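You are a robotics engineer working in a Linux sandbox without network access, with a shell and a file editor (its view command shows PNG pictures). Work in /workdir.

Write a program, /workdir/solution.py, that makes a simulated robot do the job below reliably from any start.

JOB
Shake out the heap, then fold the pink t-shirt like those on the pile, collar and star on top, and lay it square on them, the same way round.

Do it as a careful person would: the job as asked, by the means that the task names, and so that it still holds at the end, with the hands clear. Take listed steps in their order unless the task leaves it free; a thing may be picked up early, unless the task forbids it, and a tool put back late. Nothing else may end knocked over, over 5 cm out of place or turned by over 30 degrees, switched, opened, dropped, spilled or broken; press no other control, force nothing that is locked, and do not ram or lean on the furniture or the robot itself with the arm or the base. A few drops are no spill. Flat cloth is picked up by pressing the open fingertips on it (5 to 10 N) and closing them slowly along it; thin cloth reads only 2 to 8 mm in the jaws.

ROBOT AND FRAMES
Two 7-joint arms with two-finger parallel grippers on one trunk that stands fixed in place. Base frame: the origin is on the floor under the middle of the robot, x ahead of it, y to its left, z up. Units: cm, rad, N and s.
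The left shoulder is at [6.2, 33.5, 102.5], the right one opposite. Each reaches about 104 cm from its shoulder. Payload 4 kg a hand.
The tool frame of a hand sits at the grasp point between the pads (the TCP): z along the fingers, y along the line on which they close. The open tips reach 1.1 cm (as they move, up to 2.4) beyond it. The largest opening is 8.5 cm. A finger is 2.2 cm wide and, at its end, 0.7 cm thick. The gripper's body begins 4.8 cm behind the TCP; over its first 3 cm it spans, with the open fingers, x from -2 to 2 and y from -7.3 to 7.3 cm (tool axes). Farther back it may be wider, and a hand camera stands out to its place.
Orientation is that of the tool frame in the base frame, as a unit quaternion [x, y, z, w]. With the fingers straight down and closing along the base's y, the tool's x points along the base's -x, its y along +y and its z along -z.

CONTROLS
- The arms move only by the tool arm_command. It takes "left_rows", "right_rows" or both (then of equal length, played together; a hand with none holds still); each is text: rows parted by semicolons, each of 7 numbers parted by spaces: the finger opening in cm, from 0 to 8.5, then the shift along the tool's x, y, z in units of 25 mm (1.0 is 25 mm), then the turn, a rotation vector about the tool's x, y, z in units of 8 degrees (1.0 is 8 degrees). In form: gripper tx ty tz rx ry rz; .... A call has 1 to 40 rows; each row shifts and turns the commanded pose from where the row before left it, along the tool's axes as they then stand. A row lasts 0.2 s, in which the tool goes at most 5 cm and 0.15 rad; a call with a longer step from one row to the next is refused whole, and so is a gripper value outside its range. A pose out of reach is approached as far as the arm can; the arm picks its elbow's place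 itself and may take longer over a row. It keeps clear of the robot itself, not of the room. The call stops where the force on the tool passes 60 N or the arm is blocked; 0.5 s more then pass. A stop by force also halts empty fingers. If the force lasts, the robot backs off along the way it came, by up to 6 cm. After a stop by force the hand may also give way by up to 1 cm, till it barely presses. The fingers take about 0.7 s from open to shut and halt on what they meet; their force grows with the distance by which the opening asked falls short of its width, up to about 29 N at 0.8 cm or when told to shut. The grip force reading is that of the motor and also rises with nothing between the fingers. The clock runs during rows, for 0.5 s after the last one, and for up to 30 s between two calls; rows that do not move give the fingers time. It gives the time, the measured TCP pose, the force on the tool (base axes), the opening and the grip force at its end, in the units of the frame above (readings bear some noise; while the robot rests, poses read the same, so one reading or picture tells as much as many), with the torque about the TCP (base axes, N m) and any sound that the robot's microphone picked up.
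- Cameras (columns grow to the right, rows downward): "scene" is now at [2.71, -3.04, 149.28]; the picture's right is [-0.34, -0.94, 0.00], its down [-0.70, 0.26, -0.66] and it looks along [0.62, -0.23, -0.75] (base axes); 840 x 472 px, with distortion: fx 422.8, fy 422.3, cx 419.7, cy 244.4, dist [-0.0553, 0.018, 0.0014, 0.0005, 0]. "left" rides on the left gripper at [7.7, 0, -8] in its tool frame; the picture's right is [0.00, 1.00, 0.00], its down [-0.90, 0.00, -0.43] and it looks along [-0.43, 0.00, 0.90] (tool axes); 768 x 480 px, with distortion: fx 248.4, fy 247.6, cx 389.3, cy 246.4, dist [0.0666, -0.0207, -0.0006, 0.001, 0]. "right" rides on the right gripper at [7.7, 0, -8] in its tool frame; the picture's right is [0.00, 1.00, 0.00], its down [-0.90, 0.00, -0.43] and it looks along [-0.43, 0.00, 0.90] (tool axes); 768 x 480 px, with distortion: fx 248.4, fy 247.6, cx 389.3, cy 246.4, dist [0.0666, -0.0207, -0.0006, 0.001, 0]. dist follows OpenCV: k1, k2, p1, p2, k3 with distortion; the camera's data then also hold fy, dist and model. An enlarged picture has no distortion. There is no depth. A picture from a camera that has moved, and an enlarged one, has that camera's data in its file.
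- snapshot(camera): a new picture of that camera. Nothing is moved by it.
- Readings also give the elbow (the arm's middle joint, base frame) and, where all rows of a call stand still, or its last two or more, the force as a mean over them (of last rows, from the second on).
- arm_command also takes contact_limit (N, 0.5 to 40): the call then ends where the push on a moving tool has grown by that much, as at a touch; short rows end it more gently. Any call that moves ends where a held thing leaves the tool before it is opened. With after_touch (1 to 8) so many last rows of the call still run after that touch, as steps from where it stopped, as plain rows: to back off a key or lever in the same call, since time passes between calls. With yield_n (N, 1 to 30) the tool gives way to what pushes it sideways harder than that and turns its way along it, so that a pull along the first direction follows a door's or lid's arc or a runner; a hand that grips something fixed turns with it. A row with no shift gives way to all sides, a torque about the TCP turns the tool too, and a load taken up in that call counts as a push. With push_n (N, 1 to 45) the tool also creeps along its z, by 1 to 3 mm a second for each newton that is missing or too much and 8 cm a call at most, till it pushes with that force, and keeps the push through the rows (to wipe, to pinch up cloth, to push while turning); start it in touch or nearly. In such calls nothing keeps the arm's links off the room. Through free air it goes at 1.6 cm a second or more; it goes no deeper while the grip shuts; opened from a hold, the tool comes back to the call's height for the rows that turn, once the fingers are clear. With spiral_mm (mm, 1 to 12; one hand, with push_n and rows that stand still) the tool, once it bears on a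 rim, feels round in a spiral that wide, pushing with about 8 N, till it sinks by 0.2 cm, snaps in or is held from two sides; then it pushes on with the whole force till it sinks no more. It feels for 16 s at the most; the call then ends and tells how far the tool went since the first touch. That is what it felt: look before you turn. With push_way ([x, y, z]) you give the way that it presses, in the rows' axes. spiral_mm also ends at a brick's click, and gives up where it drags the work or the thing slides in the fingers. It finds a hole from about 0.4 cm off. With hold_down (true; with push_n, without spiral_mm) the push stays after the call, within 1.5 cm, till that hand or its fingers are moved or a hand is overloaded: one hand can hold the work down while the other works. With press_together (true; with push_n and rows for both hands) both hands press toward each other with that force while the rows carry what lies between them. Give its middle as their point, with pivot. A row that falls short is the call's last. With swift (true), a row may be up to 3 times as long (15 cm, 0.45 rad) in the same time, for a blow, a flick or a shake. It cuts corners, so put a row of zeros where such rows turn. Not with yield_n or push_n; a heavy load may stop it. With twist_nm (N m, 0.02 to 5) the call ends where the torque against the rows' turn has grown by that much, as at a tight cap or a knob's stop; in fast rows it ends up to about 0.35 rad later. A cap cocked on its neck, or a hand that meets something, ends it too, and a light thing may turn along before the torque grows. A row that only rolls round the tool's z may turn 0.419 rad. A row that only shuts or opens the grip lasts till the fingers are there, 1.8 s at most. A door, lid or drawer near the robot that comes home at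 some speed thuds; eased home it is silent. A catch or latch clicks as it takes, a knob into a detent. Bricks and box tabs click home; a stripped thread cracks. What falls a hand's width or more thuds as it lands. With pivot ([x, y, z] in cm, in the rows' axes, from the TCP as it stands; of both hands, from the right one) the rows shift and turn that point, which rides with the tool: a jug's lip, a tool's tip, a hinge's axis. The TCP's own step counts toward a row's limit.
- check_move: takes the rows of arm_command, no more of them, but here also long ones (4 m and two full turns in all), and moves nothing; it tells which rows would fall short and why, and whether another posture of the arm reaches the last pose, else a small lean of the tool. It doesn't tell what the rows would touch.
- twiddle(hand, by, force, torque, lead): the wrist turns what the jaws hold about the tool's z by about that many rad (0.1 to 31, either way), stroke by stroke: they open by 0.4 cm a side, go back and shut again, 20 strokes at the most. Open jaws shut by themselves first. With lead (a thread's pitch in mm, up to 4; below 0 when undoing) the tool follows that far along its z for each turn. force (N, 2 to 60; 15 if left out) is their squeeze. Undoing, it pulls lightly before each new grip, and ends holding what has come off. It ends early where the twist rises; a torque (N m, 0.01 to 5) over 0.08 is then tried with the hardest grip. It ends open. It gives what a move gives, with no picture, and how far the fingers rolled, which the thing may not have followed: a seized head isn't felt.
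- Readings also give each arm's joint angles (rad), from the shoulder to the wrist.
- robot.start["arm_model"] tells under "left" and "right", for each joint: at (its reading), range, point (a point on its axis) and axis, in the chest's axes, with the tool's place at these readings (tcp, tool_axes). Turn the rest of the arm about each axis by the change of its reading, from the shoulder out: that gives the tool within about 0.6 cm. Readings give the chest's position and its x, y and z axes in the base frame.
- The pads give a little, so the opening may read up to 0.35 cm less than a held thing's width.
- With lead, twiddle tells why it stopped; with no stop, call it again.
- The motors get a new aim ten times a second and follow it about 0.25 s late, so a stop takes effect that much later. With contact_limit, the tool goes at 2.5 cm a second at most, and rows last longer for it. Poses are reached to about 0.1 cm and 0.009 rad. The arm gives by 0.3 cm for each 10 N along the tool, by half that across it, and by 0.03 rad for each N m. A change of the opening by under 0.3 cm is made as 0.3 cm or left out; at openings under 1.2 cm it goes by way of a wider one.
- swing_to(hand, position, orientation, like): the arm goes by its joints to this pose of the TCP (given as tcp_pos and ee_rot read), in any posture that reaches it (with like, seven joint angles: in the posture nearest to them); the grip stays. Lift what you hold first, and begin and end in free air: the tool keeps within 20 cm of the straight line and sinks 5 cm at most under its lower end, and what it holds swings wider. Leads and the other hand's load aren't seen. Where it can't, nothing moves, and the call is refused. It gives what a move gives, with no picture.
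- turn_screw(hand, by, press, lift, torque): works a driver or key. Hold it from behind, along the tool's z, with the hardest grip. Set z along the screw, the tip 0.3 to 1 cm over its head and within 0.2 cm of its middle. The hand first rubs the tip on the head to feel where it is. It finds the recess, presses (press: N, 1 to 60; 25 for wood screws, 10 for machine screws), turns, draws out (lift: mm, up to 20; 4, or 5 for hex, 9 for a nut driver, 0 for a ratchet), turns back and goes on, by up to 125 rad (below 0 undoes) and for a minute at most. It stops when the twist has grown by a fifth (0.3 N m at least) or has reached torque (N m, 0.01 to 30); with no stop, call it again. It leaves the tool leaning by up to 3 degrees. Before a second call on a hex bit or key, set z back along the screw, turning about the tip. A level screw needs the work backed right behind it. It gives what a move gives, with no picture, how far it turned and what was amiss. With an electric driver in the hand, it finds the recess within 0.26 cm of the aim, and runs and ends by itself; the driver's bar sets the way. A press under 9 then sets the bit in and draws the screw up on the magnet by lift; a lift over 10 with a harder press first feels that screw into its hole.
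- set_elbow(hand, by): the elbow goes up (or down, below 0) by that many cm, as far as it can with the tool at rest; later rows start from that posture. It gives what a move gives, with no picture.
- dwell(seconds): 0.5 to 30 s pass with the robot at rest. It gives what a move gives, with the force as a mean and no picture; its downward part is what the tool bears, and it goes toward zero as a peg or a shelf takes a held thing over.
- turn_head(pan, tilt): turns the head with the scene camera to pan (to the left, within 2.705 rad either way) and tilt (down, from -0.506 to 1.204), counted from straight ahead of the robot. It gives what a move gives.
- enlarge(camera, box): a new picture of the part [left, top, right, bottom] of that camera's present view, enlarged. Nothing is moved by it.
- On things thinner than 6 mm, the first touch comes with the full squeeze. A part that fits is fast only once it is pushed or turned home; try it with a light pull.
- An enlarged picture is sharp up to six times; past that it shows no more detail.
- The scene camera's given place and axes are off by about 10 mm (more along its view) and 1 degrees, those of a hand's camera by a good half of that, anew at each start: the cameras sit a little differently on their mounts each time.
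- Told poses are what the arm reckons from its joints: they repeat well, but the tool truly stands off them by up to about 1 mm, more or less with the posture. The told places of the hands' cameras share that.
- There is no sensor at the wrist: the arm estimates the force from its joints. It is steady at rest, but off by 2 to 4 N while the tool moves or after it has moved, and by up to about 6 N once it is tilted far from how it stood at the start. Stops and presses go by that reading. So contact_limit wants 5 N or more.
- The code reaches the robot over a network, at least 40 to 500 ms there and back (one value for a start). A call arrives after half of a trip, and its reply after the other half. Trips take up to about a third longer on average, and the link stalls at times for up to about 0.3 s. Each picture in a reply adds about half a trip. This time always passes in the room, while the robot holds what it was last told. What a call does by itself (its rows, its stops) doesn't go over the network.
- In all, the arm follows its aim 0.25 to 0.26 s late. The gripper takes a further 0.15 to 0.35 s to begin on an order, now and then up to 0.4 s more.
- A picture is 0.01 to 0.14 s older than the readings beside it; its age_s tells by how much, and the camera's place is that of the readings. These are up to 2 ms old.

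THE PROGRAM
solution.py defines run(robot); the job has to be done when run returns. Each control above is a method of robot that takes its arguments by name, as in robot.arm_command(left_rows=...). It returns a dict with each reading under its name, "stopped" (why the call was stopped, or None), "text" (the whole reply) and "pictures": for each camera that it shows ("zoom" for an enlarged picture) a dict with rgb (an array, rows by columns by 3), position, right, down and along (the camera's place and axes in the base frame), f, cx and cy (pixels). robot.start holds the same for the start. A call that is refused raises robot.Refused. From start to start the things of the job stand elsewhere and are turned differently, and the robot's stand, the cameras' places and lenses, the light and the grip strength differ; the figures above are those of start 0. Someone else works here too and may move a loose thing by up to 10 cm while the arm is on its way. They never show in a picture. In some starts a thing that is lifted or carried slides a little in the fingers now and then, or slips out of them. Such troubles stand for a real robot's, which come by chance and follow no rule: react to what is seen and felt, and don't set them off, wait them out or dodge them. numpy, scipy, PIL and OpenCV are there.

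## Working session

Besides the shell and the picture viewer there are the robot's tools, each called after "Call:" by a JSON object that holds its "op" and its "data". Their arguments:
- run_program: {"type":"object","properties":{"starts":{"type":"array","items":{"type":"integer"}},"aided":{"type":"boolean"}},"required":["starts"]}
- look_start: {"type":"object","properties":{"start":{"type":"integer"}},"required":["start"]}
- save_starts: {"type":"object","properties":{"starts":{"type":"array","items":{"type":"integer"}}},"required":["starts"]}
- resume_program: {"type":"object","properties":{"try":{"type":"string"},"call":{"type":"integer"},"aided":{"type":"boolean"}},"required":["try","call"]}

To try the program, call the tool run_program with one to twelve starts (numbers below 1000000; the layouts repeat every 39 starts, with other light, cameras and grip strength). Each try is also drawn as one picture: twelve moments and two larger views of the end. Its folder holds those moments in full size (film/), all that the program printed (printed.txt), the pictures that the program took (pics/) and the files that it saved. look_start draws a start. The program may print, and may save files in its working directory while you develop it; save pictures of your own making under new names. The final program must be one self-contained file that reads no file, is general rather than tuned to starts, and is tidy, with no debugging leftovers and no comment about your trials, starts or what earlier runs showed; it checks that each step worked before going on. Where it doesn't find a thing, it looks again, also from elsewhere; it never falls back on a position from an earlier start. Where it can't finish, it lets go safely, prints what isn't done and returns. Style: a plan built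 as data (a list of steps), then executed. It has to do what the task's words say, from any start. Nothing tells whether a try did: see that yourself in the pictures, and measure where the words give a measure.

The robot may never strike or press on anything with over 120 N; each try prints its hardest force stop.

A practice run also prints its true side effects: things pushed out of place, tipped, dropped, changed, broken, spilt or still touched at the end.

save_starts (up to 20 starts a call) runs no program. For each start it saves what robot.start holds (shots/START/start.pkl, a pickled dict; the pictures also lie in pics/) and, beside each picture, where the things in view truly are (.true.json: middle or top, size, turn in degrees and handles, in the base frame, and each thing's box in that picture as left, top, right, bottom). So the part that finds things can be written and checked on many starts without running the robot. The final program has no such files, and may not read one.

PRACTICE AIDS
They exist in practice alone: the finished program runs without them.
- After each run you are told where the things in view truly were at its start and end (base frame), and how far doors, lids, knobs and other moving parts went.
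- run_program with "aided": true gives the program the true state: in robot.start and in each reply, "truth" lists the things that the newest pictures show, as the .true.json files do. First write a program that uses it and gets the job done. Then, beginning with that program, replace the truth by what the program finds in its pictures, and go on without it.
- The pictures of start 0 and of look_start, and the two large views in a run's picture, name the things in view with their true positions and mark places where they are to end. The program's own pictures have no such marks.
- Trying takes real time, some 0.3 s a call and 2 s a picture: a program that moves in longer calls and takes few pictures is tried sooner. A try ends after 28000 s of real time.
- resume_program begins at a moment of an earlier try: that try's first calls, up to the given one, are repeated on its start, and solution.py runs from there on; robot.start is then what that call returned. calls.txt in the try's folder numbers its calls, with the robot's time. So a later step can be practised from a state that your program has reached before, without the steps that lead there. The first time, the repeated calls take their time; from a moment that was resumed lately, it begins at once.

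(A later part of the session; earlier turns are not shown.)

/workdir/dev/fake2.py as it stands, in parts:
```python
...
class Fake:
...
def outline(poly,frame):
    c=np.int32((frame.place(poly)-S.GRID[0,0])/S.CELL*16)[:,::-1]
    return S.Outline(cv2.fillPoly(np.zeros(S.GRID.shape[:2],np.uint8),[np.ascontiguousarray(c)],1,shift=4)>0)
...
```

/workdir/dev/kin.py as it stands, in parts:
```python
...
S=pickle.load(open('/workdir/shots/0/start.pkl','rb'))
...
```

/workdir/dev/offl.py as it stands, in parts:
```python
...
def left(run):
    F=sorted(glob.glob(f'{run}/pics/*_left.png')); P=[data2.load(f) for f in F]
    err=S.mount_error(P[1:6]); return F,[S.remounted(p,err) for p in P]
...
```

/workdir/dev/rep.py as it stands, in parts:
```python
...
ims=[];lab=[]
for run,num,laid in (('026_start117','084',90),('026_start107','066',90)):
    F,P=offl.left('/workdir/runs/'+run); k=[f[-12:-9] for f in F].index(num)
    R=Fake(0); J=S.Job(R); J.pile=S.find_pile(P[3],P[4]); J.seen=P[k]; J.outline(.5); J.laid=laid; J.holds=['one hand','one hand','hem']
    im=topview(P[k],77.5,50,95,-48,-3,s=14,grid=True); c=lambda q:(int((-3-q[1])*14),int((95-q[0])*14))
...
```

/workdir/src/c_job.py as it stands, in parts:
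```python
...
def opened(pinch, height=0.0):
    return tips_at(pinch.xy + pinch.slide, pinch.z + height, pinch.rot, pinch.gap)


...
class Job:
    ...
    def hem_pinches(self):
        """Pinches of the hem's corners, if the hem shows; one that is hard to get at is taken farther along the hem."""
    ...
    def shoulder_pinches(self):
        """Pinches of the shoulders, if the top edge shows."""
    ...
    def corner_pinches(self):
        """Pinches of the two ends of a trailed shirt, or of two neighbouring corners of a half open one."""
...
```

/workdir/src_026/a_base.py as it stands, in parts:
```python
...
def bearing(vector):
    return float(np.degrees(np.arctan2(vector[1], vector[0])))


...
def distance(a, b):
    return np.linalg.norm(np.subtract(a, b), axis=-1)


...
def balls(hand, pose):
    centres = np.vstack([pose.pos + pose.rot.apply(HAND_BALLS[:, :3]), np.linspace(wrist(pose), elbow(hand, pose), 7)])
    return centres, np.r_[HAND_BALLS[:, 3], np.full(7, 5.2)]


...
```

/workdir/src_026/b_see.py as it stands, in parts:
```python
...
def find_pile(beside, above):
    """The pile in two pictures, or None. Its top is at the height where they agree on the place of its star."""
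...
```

View /workdir/view/rep.png

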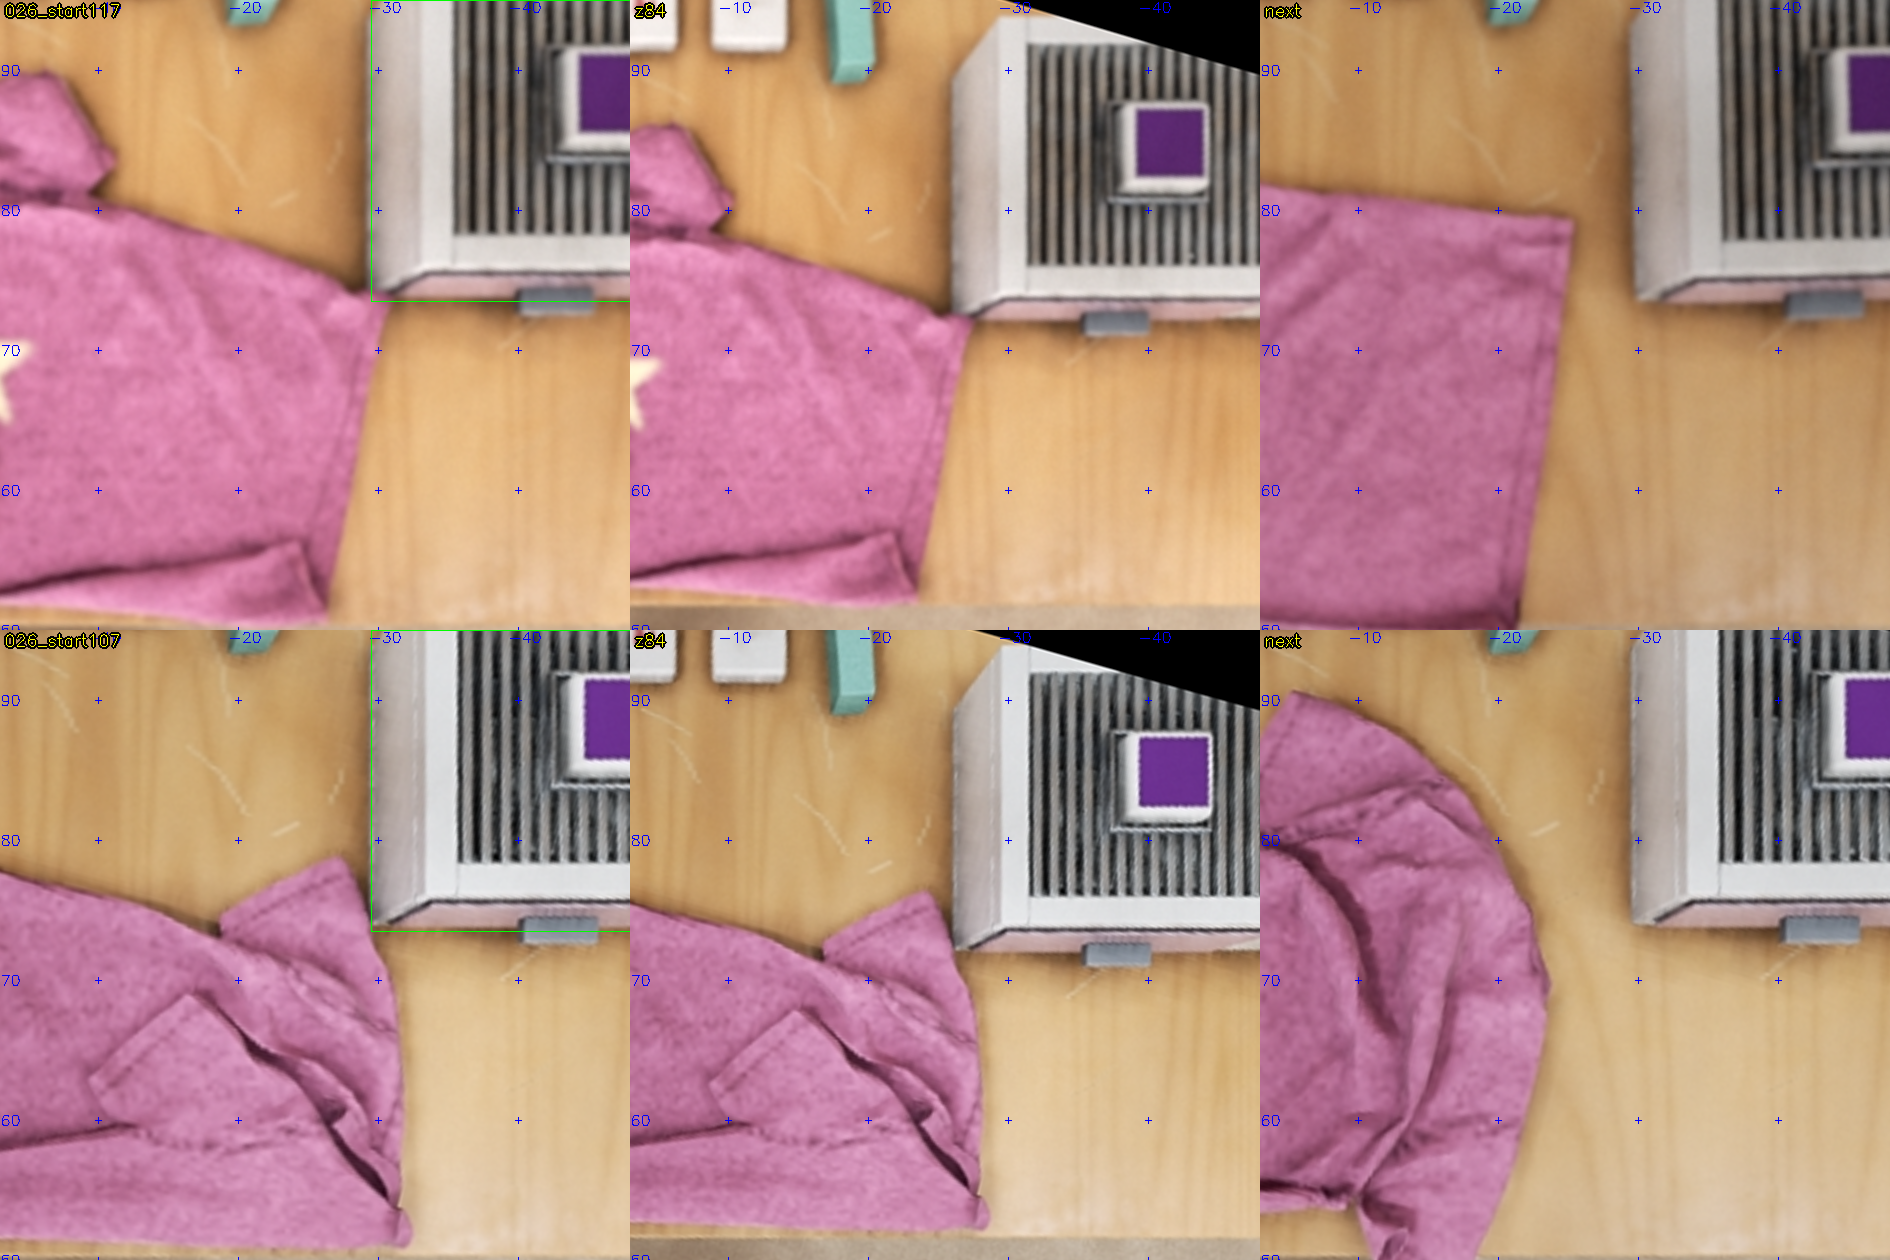

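```bash
cd /workdir/dev; cat > rep2.py <<'E'
import sys,cv2,numpy as np,offl,solution as S
from fake2 import Fake
for run,num,laid in (('026_start117','084',None),('026_start117','075',None),('026_start107','066',None),('026_start107','056',None)):
    F,P=offl.left('/workdir/runs/'+run); k=[f[-12:-9] for f in F].index(num)
    R=Fake(0); J=S.Job(R); J.pile=S.find_pile(P[3],P[4]); J.seen=P[k]; J.outline(.5); J.holds=['one hand','one hand','corners']; seen=set()
    for laid in (None,0,90):
      J.laid=laid
      for name,p in [('hem',J.hem_pinches()),('top',J.shoulder_pinches())]+[('pair',J.corner_pinches()) for _ in range(3)]:
        if not p: continue
        key=(name,*[tuple(q.xy.round()) for q in p.values()])
        if key in seen: continue
        seen.add(key)
        for h,q in p.items():
            b=S.balls(h,S.opened(q)); g=(S.distance(b[0],np.clip(b[0],*S.EXTRACTOR))-b[1])
            print(run,num,laid,name,h,q.xy.round(1),'fingers',q.rot.apply([0,0,1]).round(2),'head',round(S.bearing(q.rot.apply([1,0,0]))),'room',g.min().round(1),'ball',g.argmin(),b[0][g.argmin()].round(1))
E
python rep2.py; ls ../runs/026_start117 ../runs/026_start117/film; sed -n '58,78p' ../runs/026_start117/calls.txt; ls ../runs/026_start117/pics | sed -n '1,200p' | grep png | tr '\n' ' ' | cut -c1-1500
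```

```text
026_start117 084 None pair left [88.5 -6.1] fingers [ 0.64 -0.31 -0.71] head -26 room 19.9 ball 3 [81.5 -7.2 83.6]
026_start117 084 None pair right [ 73.  -29.4] fingers [ 0.26 -0.22 -0.94] head -41 room 0.7 ball 6 [ 73.5 -27.2  80.4]
026_start117 084 None pair left [53.6 10. ] fingers [ 0.17 -0.04 -0.98] head -12 room 36.7 ball 4 [58.4  6.  90.1]
026_start117 084 None pair right [ 53.3 -24.5] fingers [ 0.17  0.03 -0.98] head 11 room 13.4 ball 4 [ 59.3 -26.5  90.1]
026_start117 075 None pair left [57.8 18. ] fingers [ 0.13  0.12 -0.98] head 42 room 43.4 ball 3 [59.4 14.1 85.3]
026_start117 075 None pair right [80.8  2. ] fingers [ 0.29  0.41 -0.87] head 55 room 21.1 ball 11 [75.6 -5.4 93.3]
026_start117 075 90 hem left [54.9 16.1] fingers [ 0.1   0.14 -0.98] head 54 room 42.8 ball 3 [57.3 12.6 85.3]
026_start117 075 90 hem right [81.  2.] fingers [ 0.29  0.41 -0.87] head 55 room 21.1 ball 11 [75.8 -5.4 93.3]
026_start107 066 None pair left [78.   3.6] fingers [ 0.32 -0.13 -0.94] head -23 room 27.6 ball 4 [79.8 -0.4 91. ]
026_start107 066 None pair right [ 77.1 -27.4] fingers [ 0.18 -0.47 -0.87] head -69 room 0.5 ball 0 [ 74.8 -27.7  78.4]
026_start107 066 90 pair left [77.4  3.1] fingers [ 0.19 -0.46 -0.87] head -68 room 29.3 ball 4 [74.9  1.2 91.5]
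026_start107 066 90 pair right [53.5 11.5] fingers [ 0.01  0.34 -0.94] head -92 room 32.1 ball 9 [56.1  0.2 85.7]
026_start107 056 None pair left [53.8 11.8] fingers [ 0.17 -0.03 -0.98] head -10 room 38.4 ball 4 [58.8  7.9 90.1]
026_start107 056 None pair right [ 54.3 -21.5] fingers [ 0.17  0.04 -0.98] head 14 room 13.5 ball 4 [ 60.4 -23.1  90.1]
026_start107 056 None pair left [76.  14.2] fingers [ 0.17 -0.05 -0.98] head -15 room 37.5 ball 4 [80.6  9.8 90.1]
026_start107 056 None pair right [ 77.1 -21.1] fingers [ 0.17  0.03 -0.98] head 10 room 2.0 ball 3 [ 76.4 -25.2  85.3]
026_start107 056 90 hem left [75.  13.8] fingers [ 0.09 -0.33 -0.94] head -75 room 37.7 ball 4 [72.9  9.9 91. ]
026_start107 056 90 hem right [52.5 13.3] fingers [-0.04  0.17 -0.98] head -75 room 35.5 ball 9 [57.8  4.7 87.4]
026_start107 056 90 top left [ 52.2 -18. ] fingers [-0.1  -0.33 -0.94] head 73 room 18.7 ball 3 [ 56.8 -16.5  85.1]
026_start107 056 90 top right [ 80.1 -17.9] fingers [ 0.19  0.28 -0.94] head 56 room 4.7 ball 3 [ 81.8 -22.4  85.1]
../runs/026_start117:
calls.txt
film
film.png
pics
printed.txt
solution.py

../runs/026_start117/film:
00_0s.png
01_38s.png
02_60s.png
03_94s.png
04_124s.png
05_161s.png
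06_196s.png
07_282s.png
08_392s.png
09_456s.png
10_510s.png
11_593s.png
58 152.5 s arm_command
59 158.1 s arm_command
60 161.1 s arm_command
61 161.2 s snapshot
62 167.4 s arm_command
63 167.5 s snapshot
64 172.6 s arm_command
65 175.2 s arm_command
66 179.3 s arm_command
67 182.1 s arm_command
68 182.2 s snapshot
69 189.2 s arm_command
70 189.3 s snapshot
71 195.9 s arm_command
72 198.9 s arm_command
73 202.5 s arm_command
74 205.4 s arm_command
75 205.5 s snapshot
76 212.0 s arm_command
77 212.1 s snapshot
78 216.6 s arm_command
000_left.png 000_right.png 000_scene.png 002_left.png 003_right.png 008_left.png 009_right.png 011_left.png 012_right.png 014_left.png 015_right.png 018_left.png 019_right.png 022_left.png 026_scene.png 029_left.png 033_scene.png 036_left.png 043_scene.png 046_left.png 053_scene.png 056_left.png 063_scene.png 066_left.png 073_scene.png 075_left.png 082_scene.png 084_left.png 091_scene.png 093_left.png 099_scene.png 101_left.png 105_left.png 109_left.png 112_right.png 114_right.png 116_right.png 119_left.png 122_left.png 124_left.png 126_left.png 134_left.png 136_left.png 138_left.png 143_left.png 145_left.png 150_left.png 152_left.png 154_left.png 156_left.png 159_left.png 161_left.png 163_left.png 165_left.png 167_left.png 169_left.png 171_left.png 173_left.png 175_left.png 178_left.png 180_left.png 182_left.png 184_left.png 186_left.png 189_scene.png 191_left.png 197_scene.png 199_left.png 205_scene.png 207_left.png 212_scene.png 214_left.png 219_scene.png 221_left.png 224_left.png 228_left.png 231_left.png 234_right.png 236_right.png 238_left.png 242_left.png 244_left.png 246_left.png 253_left.png 255_left.png 257_left.png 261_left.png 264_left.png 268_left.png 270_left.png 
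```

```bash
cd /workdir; md5sum solution.py src_026/final.py; wc solution.py; ls; grep -n "room" solution.py | head -40
```

```text
a012e8db79cdc4e2f62f5ebbd965546b  solution.py
a012e8db79cdc4e2f62f5ebbd965546b  src_026/final.py
 1274  8457 67313 solution.py
dev
pics
runs
shots
solution.py
src
src_006
src_008
src_009
src_010
src_012
src_012b
src_017
src_023
src_024
src_025
src_026
start0
view
625:        """The y at which the spread shirt has room on both sides."""
736:                    room = gap_to_boxes(body, boxes)
737:                    if room > 0.4 and abs(outward + turn) < 115:
739:                        choices.append((awkward + 2 * max(1.5 - room, 0), pinch, body))
```

```bash
cd /workdir; sed -n 1,420p solution.py
```

```text
"""Shake out the pink t-shirt, fold it like those on the pile and lay it on them.

Lengths are in cm and angles in degrees, in the robot's base frame.
"""
import itertools
from collections import namedtuple

import cv2
import numpy as np
from scipy import ndimage, optimize
from scipy.spatial.transform import Rotation

HANDS = ("left", "right")
SIDE = {"left": 1, "right": -1}
OTHER = {"left": "right", "right": "left"}
UP = np.array([0.0, 0.0, 1.0])

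# The fixed furniture: the table's top and front edge, the back of its free part,
# and the boxes (low corner, high corner) that the hands keep out of.
TABLE, FRONT, BACK = 77.0, 50.0, 93.5
EXTRACTOR = ((73.5, -58.0, TABLE), (95.0, -29.5, TABLE + 7))
MIRROR = ((83.0, 21.0, TABLE), (105.0, 70.0, TABLE + 55))
SUNDRIES = ((BACK, -70.0, TABLE), (110.0, 70.0, TABLE + 5))


class Trouble(Exception):
    """A step has not had the result that it should have."""


# ---------------------------------------------------------------- geometry

def unit(vector):
    return np.asarray(vector, float) / max(np.linalg.norm(vector), 1e-9)


def way(angle):
    return np.array([np.cos(np.radians(angle)), np.sin(np.radians(angle))])


def bearing(vector):
    return float(np.degrees(np.arctan2(vector[1], vector[0])))


def wrap(angle):
    return (angle + 180) % 360 - 180


def distance(a, b):
    return np.linalg.norm(np.subtract(a, b), axis=-1)


class Frame(namedtuple("Frame", "origin angle")):
    """Axes on the table: along the angle, and to the left of it."""

    @property
    def along(self):
        return way(self.angle)

    @property
    def across(self):
        return way(self.angle + 90)

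    def place(self, points):
        return self.origin + np.asarray(points) @ np.array([self.along, self.across])

    def measure(self, points):
        return (np.asarray(points) - self.origin) @ np.array([self.along, self.across]).T


# ---------------------------------------------------------------- poses of the hands

Pose = namedtuple("Pose", "pos rot gap")
Leg = namedtuple("Leg", "poses pace")  # hand -> Pose, and the most cm in one row
FAST, BRISK, GENTLE = 12.0, 6.0, 3.0
UPPER_ARM, FOREARM, WRIST_TO_TCP, WRIST_REACH = 42.1, 31.4, 31.0, 70.5


def shoulder(hand):
    return np.array([6.2, 33.5 * SIDE[hand], 102.5])


def aimed(fingers, camera_side):
    """The tool's orientation from the way its fingers point and the side its camera is on."""
    z = unit(fingers)
    x = unit(camera_side - (camera_side @ z) * z)
    return Rotation.from_matrix(np.column_stack([x, np.cross(z, x), z]))


def slanted(heading, lean, tilt=0.0):
    """Fingers that lean from straight down towards the heading, and tilt to the left of it."""
    return np.r_[np.tan(np.radians(lean)) * way(heading) + np.tan(np.radians(tilt)) * way(heading + 90), -1]


def facing(heading, lean, tilt=0.0):
    return aimed(slanted(heading, lean, tilt), np.r_[way(heading), 0])


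def tips_at(xy, z, rot, gap=0.0):
    """The pose with the middle of the finger tips over xy and their lowest corner at z."""
    length = np.sqrt(5.7 ** 2 - (gap / 2 - 0.55) ** 2) - 3.3
    x_axis, y_axis, z_axis = rot.as_matrix().T
    drop = 1.1 * abs(x_axis[2]) + (gap / 2 + 0.7) * abs(y_axis[2])
    return Pose(np.r_[xy, z + drop] - length * z_axis, rot, gap)


def raised(pose, height):
    return pose._replace(pos=pose.pos + height * UP)


def wrist(pose):
    return pose.pos - pose.rot.apply([0, 0, WRIST_TO_TCP])


def elbow(hand, pose):
    line = wrist(pose) - shoulder(hand)
    span = min(np.linalg.norm(line), UPPER_ARM + FOREARM)
    along = (UPPER_ARM ** 2 - FOREARM ** 2 + span ** 2) / (2 * span)
    lift = np.sqrt(max(UPPER_ARM ** 2 - along ** 2, 0))
    line = unit(line)
    return shoulder(hand) + along * line + lift * unit(UP - line[2] * line)


def in_reach(hand, pose):
    return distance(wrist(pose), shoulder(hand)) < WRIST_REACH


def across_chest(hand, pose):
    """Whether the arm would have to reach so far to the other side that it meets the trunk."""
    return SIDE[hand] * bearing(wrist(pose) - shoulder(hand)) < -42


def reaching(hand, xy, z, fingers, camera_side, gap=0.0):
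    """Like tips_at, but the fingers swing away from the shoulder as far as reach demands."""
    outward = unit(np.r_[xy, z] - shoulder(hand))
    for share in np.arange(0, 4, 0.04):
        pose = tips_at(xy, z, aimed(unit(fingers) + share * outward, camera_side), gap)
        if in_reach(hand, pose):
            break
    return pose


def carrying(hand, xy, z, heading, lean, tilt=0.0):
    return reaching(hand, xy, z, slanted(heading, lean, tilt), np.r_[way(heading), 0])


# Balls (x, y, z, radius) in the tool's frame that cover the gripper, its camera and the wrist.
HALF_HAND = np.array([(0, 2.3, 1.2, 1.3), (0, 2, -1, 1.6), (0, 3.9, -3.4, 1.4), (0, 4, -6, 2.4), (7.7, 3, -9.5, 2.3)])
HAND_BALLS = np.vstack([HALF_HAND, HALF_HAND * (1, -1, 1, 1), *((0, 0, -back, 4.7) for back in (11, 16, 21, 26, 31))])


def balls(hand, pose):
    centres = np.vstack([pose.pos + pose.rot.apply(HAND_BALLS[:, :3]), np.linspace(wrist(pose), elbow(hand, pose), 7)])
    return centres, np.r_[HAND_BALLS[:, 3], np.full(7, 5.2)]


def gap_between(first, second):
    return (distance(first[0][:, None], second[0]) - first[1][:, None] - second[1]).min()


def gap_to_boxes(body, boxes):
    centres, radii = body
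    return min((distance(centres, np.clip(centres, low, high)) - radii).min() for low, high in boxes)


def between(start, end, share):
    turn = (start.rot.inv() * end.rot).as_rotvec()
    return Pose(start.pos + share * (end.pos - start.pos), start.rot * Rotation.from_rotvec(share * turn), end.gap)


def clearance(start, legs):
    """The least distance between the two arms on their way through the legs."""
    least = np.inf
    for leg in legs:
        end = {**start, **leg.poses}
        for share in np.linspace(0.125, 1, 8):
            least = min(least, gap_between(*(balls(h, between(start[h], end[h], share)) for h in HANDS)))
        start = end
    return least


class Arms:
    """Plays legs of motion, and keeps track of the poses that the robot was told."""

    def __init__(self, robot):
        self.robot = robot
        self.reading = robot.start
        self.told = {hand: self.measured(hand, min(robot.start[hand + "_finger_gap"], 8.5)) for hand in HANDS}

    def call(self, control, **arguments):
        reply = getattr(self.robot, control)(**arguments)
        if "left_tcp_pos" in reply:
            self.reading = reply
        return reply

    def measured(self, hand, gap):
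        return Pose(np.array(self.reading[hand + "_tcp_pos"], float), Rotation.from_quat(self.reading[hand + "_ee_rot"]), gap)

    def holding(self):
        return [hand for hand in HANDS if self.told[hand].gap == 0 and self.reading[hand + "_finger_gap"] > 0.1]

    def rows(self, leg, hands):
        goals = {hand: leg.poses.get(hand, self.told[hand]) for hand in hands}
        turns = {hand: (self.told[hand].rot.inv() * goals[hand].rot).as_rotvec() for hand in hands}
        length = max(max(distance(goals[hand].pos, self.told[hand].pos), np.linalg.norm(turns[hand]) / 0.033) for hand in hands)
        count = max(1, int(np.ceil(length / leg.pace)))
        for index in range(count):
            row = {}
            for hand in hands:
                start, turn = self.told[hand], turns[hand] / count
                shift = (start.rot * Rotation.from_rotvec(turn * index)).inv().apply(goals[hand].pos - start.pos) / count
                row[hand] = np.r_[goals[hand].gap, shift / 2.5, np.degrees(turn) / 8]
            yield row
        self.told.update(goals)

    def play(self, legs, **options):
        """Runs the legs; False if the robot stopped on the way."""
        hands = [hand for hand in HANDS if any(hand in leg.poses for leg in legs)]
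        rows = [row for leg in legs for row in self.rows(leg, hands)]
        for first in range(0, len(rows), 40):
            part = rows[first:first + 40]
            texts = {hand + "_rows": ";".join(" ".join(f"{value:.4f}" for value in row[hand]) for row in part) for hand in hands}
            swift = any(np.linalg.norm(row[hand][1:4]) > 1.99 or np.linalg.norm(row[hand][4:]) > 1.07 for row in part for hand in hands)
            reply = self.call("arm_command", **texts, **options, **({"swift": True} if swift else {}))
            stopped = reply["stopped"] or "out of reach" in reply["text"]
            if stopped:
                break
        missed = max(distance(self.measured(hand, 0).pos, self.told[hand].pos) for hand in hands)
        if stopped or missed > 2.5:
            for hand in hands:
                shut = self.reading[hand + "_finger_gap"] < 2
                self.told[hand] = self.measured(hand, 0.0 if shut else min(self.reading[hand + "_finger_gap"], 8.5))
            return False
        return True

    def move(self, legs):
        if not self.play(legs):
            raise Trouble("an arm stopped on its way, or the cloth slipped")

    def swing(self, hand, pose, like):
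        """Takes the hand to the pose by the arm's joints, into a posture like the given one."""
        self.call("swing_to", hand=hand, position=pose.pos.tolist(), orientation=pose.rot.as_quat().tolist(), like=like)
        self.told[hand] = self.measured(hand, self.told[hand].gap)

    def route(self, start, goals):
        """Legs to the goals: both arms at once, or one after the other where they would meet."""
        orders = [[Leg(goals, FAST)]]
        if len(goals) == 2:
            orders += [[Leg({hand: goals[hand]}, FAST) for hand in order] for order in (HANDS, HANDS[::-1])]
        return max(orders, key=lambda legs: min(clearance(start, legs), 4.0))

    def look(self, camera):
        return self.call("snapshot", camera=camera)["pictures"][camera]


# ---------------------------------------------------------------- pictures

CELL = 0.25
GRID = np.stack(np.meshgrid(np.arange(40, 100, CELL), np.arange(-60, 60, CELL), indexing="ij"), -1)


def axes(picture):
    return np.array([picture["right"], picture["down"], picture["along"]], float).T


def remounted(picture, error):
    """The picture with its camera shifted by error[:3] and turned by error[3:] hundredths of a radian."""
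    right, down, along = (axes(picture) @ Rotation.from_rotvec(error[3:] / 100).as_matrix()).T
    return dict(picture, position=picture["position"] + axes(picture) @ error[:3], right=right, down=down, along=along)


def pixels(picture, points):
    local = (points - np.asarray(picture["position"])) @ axes(picture)
    depth = np.maximum(local[..., 2], 1e-3)
    x, y = local[..., 0] / depth, local[..., 1] / depth
    r2 = np.minimum(x * x + y * y, 4)
    k1, k2, p1, p2 = picture["dist"][:4]
    radial = 1 + k1 * r2 + k2 * r2 * r2
    column = picture["cx"] + picture["f"] * (x * radial + 2 * p1 * x * y + p2 * (r2 + 2 * x * x))
    row = picture["cy"] + picture["fy"] * (y * radial + p1 * (r2 + 2 * y * y) + 2 * p2 * x * y)
    return np.where((r2 > 3.6)[..., None], -1e4, np.stack([column, row], -1)).astype(np.float32)


def sample(picture, points):
    """The colours that the picture shows at a grid of points in space; black where it doesn't see them."""
    return cv2.remap(picture["rgb"], pixels(picture, points), None, cv2.INTER_LINEAR)


def from_above(picture, z):
    return sample(picture, np.dstack([GRID, np.full(GRID.shape[:2], z)]))


def colours(rgb):
    """Masks of the shirts' pink and of the stars' cream."""
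    hue, saturation, value = cv2.split(cv2.cvtColor(cv2.GaussianBlur(rgb, (0, 0), 1).astype(np.float32) / 255, cv2.COLOR_RGB2HSV))
    hue = wrap(hue)
    return ((hue > -55) & (hue < 6) & (saturation > 0.22) & (value > 0.12),
            (hue > 22) & (hue < 80) & (saturation > 0.08) & (saturation < 0.5) & (value > 0.3))


def morphed(mask, operation, radius):
    size = 2 * round(radius / CELL) + 1
    return cv2.morphologyEx(mask.astype(np.uint8), operation, cv2.getStructuringElement(cv2.MORPH_ELLIPSE, (size, size))) > 0


def blobs(mask, least):
    """The mask's connected parts of at least that area, the largest first."""
    labels, _ = ndimage.label(mask)
    areas = np.bincount(labels.ravel())[1:] * CELL ** 2
    return [labels == index + 1 for index in np.argsort(-areas) if areas[index] >= least]


def area(mask):
    return mask.sum() * CELL ** 2


def mount_error(pictures):
    """How a hand's camera sits off its told place, from the points that its pictures have in common."""
    found = []
    for picture in pictures:
        grey = cv2.resize(cv2.cvtColor(from_above(picture, TABLE), cv2.COLOR_RGB2GRAY), None, fx=2, fy=2, interpolation=cv2.INTER_CUBIC)
        keys, looks = cv2.SIFT_create(1500, contrastThreshold=0.015).detectAndCompute(grey, cv2.erode(np.uint8(grey > 0), np.ones((9, 9))))
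        spots = GRID[0, 0] + (np.array([key.pt[::-1] for key in keys]).reshape(-1, 2) - 0.5) / 2 * CELL
        found.append(((np.c_[spots, np.full(len(spots), TABLE)] - picture["position"]) @ axes(picture), looks))
    matches = []
    for i, j in itertools.combinations(range(len(pictures)), 2):
        if min(len(found[i][0]), len(found[j][0])) > 1:
            pairs = cv2.BFMatcher().knnMatch(found[i][1], found[j][1], k=2)
            pairs = [best for best, second in pairs if best.distance < 0.78 * second.distance]
            matches.append((i, j, found[i][0][[pair.queryIdx for pair in pairs]], found[j][0][[pair.trainIdx for pair in pairs]]))

    def misses(error):
        """By how much the two rays of each match miss each other."""
        cameras = [remounted(picture, error) for picture in pictures]
        normals = [(np.cross(a @ axes(cameras[i]).T, b @ axes(cameras[j]).T), cameras[j]["position"] - cameras[i]["position"])
                   for i, j, a, b in matches]
        return np.concatenate([[]] + [normal @ base / (np.linalg.norm(normal, axis=1) + 1e-6) for normal, base in normals])

    def residuals(error, scale):
        miss = misses(error)[near] / scale
        return np.r_[np.sign(miss) * np.sqrt(np.log1p(miss ** 2)), error[:3] / 0.5, error[3:]]

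    error = np.zeros(6)
    near = abs(misses(error)) < 3
    for scale in (1.0, 0.4, 0.15):
        error = optimize.least_squares(residuals, error, args=(scale,)).x
    if (abs(misses(error)) < 0.25).sum() < 40:
        raise Trouble("the camera's pictures have too little in common")
    return error


def trace(corners, spacing):
    corners = np.array(corners, float)
    sides = [np.linspace(a, b, max(1, round(distance(a, b) / spacing)), endpoint=False) for a, b in zip(corners, corners[1:])]
    return np.concatenate(sides + [corners[-1:]])


def patch(downs, acrosses):
    return np.array(list(itertools.product(downs, acrosses)), float)


# Parts of a flat t-shirt, as (down from the collar, across): a stretch of its outline, points that
# lie within it, and the misfit up to which an outline counts as showing that part.
Pattern = namedtuple("Pattern", "line body limit")
LENGTH, HALF_WIDTH, COLLAR_TIPS = 44.5, 15.3, 1.0
NECKLINE = [(4.6, -13.6), (0.3, -5.2), (1.4, -2), (1.4, 2), (0.3, 5.2), (4.6, 13.6)]
HEM = Pattern(trace([(30, -HALF_WIDTH), (LENGTH, -HALF_WIDTH), (LENGTH, HALF_WIDTH), (30, HALF_WIDTH)], 1.5),
              patch((27, 32, 37, 42), (-12, -6, 0, 6, 12)), 0.55)
SLEEVE = Pattern(trace([(5.5, -15), *NECKLINE[1:], (11.5, 24.7), (19.8, 19), (18.6, 15.5), (26, 15.5)], 1.2),
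                 np.vstack([patch((7, 11), (-10, -5, 0, 5, 10)), patch((15, 19), (0, 6, 12))]), 0.5)
NECK = Pattern(trace(NECKLINE, 0.7), patch((8, 12), (-6, 0, 6)), 0.4)
TOPS = (SLEEVE, Pattern(SLEEVE.line * (1, -1), SLEEVE.body * (1, -1), SLEEVE.limit),
        Pattern(trace([(7.5, -18), *NECKLINE, (7.5, 18)], 1.0), patch((8, 12), (-12, -6, 0, 6, 12)), 0.36))


class Outline:
    """A piece of cloth as seen from above."""

    def __init__(self, pink, cream=False):
        self.mask = ndimage.binary_fill_holes(pink)
        self.star = area(self.mask & ~pink & cream) > 0.7
        self.points = GRID[self.mask]
        self.depths = CELL * np.where(self.mask, ndimage.distance_transform_edt(self.mask) - 0.5,
                                      0.5 - ndimage.distance_transform_edt(~self.mask))
        contour = max(cv2.findContours(self.mask.astype(np.uint8), cv2.RETR_EXTERNAL, cv2.CHAIN_APPROX_NONE)[0], key=len)
        self.rim = GRID[contour[:, 0, 1], contour[:, 0, 0]]

    def depth(self, points):
        """How far the points lie within the outline."""
        cells = np.moveaxis((np.asarray(points) - GRID[0, 0]) / CELL, -1, 0)
        return ndimage.map_coordinates(self.depths, cells, order=1, mode="nearest")

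    def edge(self, point, direction):
        """How far it is from the point to the outline, going in that direction."""
        steps = np.arange(0, 60, 0.1)
        return steps[np.argmax(self.depth(point + steps[:, None] * direction) < 0)]

    def misfits(self, pattern, trials):
        """The pattern's misfit, as a share of its limit, in each trial frame (x, y, angle in thirds)."""
        x, y, turn = np.atleast_2d(trials).T[..., None]
        cos, sin = np.cos(np.radians(3 * turn)), np.sin(np.radians(3 * turn))
        line, body = (self.depth(np.stack([x + cos * a - sin * b, y + sin * a + cos * b], -1)) for a, b in (pattern.line.T, pattern.body.T))
        return (np.minimum(abs(line), 3).mean(1) + np.clip(1 - body, 0, 3).mean(1)) / pattern.limit

    def fit(self, pattern, frame):
        """The least misfit of the pattern near that frame, and the frame that has it."""
        start = np.r_[frame.origin, frame.angle / 3]
        best = optimize.minimize(lambda trial: self.misfits(pattern, trial)[0], start, method="Nelder-Mead",
                                 options=dict(initial_simplex=start + np.eye(4, 3), xatol=0.05, fatol=0.004))
        return best.fun, Frame(best.x[:2], wrap(3 * best.x[2]))

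    def matches(self, pattern, about=None):
        """The best fits of the pattern all round the outline: turned every way, or about as given."""
        angles = np.arange(0, 360, 6.0) if about is None else about + np.arange(-18, 19, 6.0)
        anchors = np.array([Frame(0, angle).place(pattern.line[len(pattern.line) // 2]) for angle in angles])
        trials = np.concatenate([np.c_[point - anchors, angles / 3] for point in self.rim[::5]])
        starts = []
        for trial in trials[np.argsort(self.misfits(pattern, trials))[:40]]:
            if all(distance(trial, start) > 5 for start in starts):
                starts.append(trial)
        return sorted((self.fit(pattern, Frame(start[:2], 3 * start[2])) for start in starts[:3]), key=lambda fit: fit[0])
```

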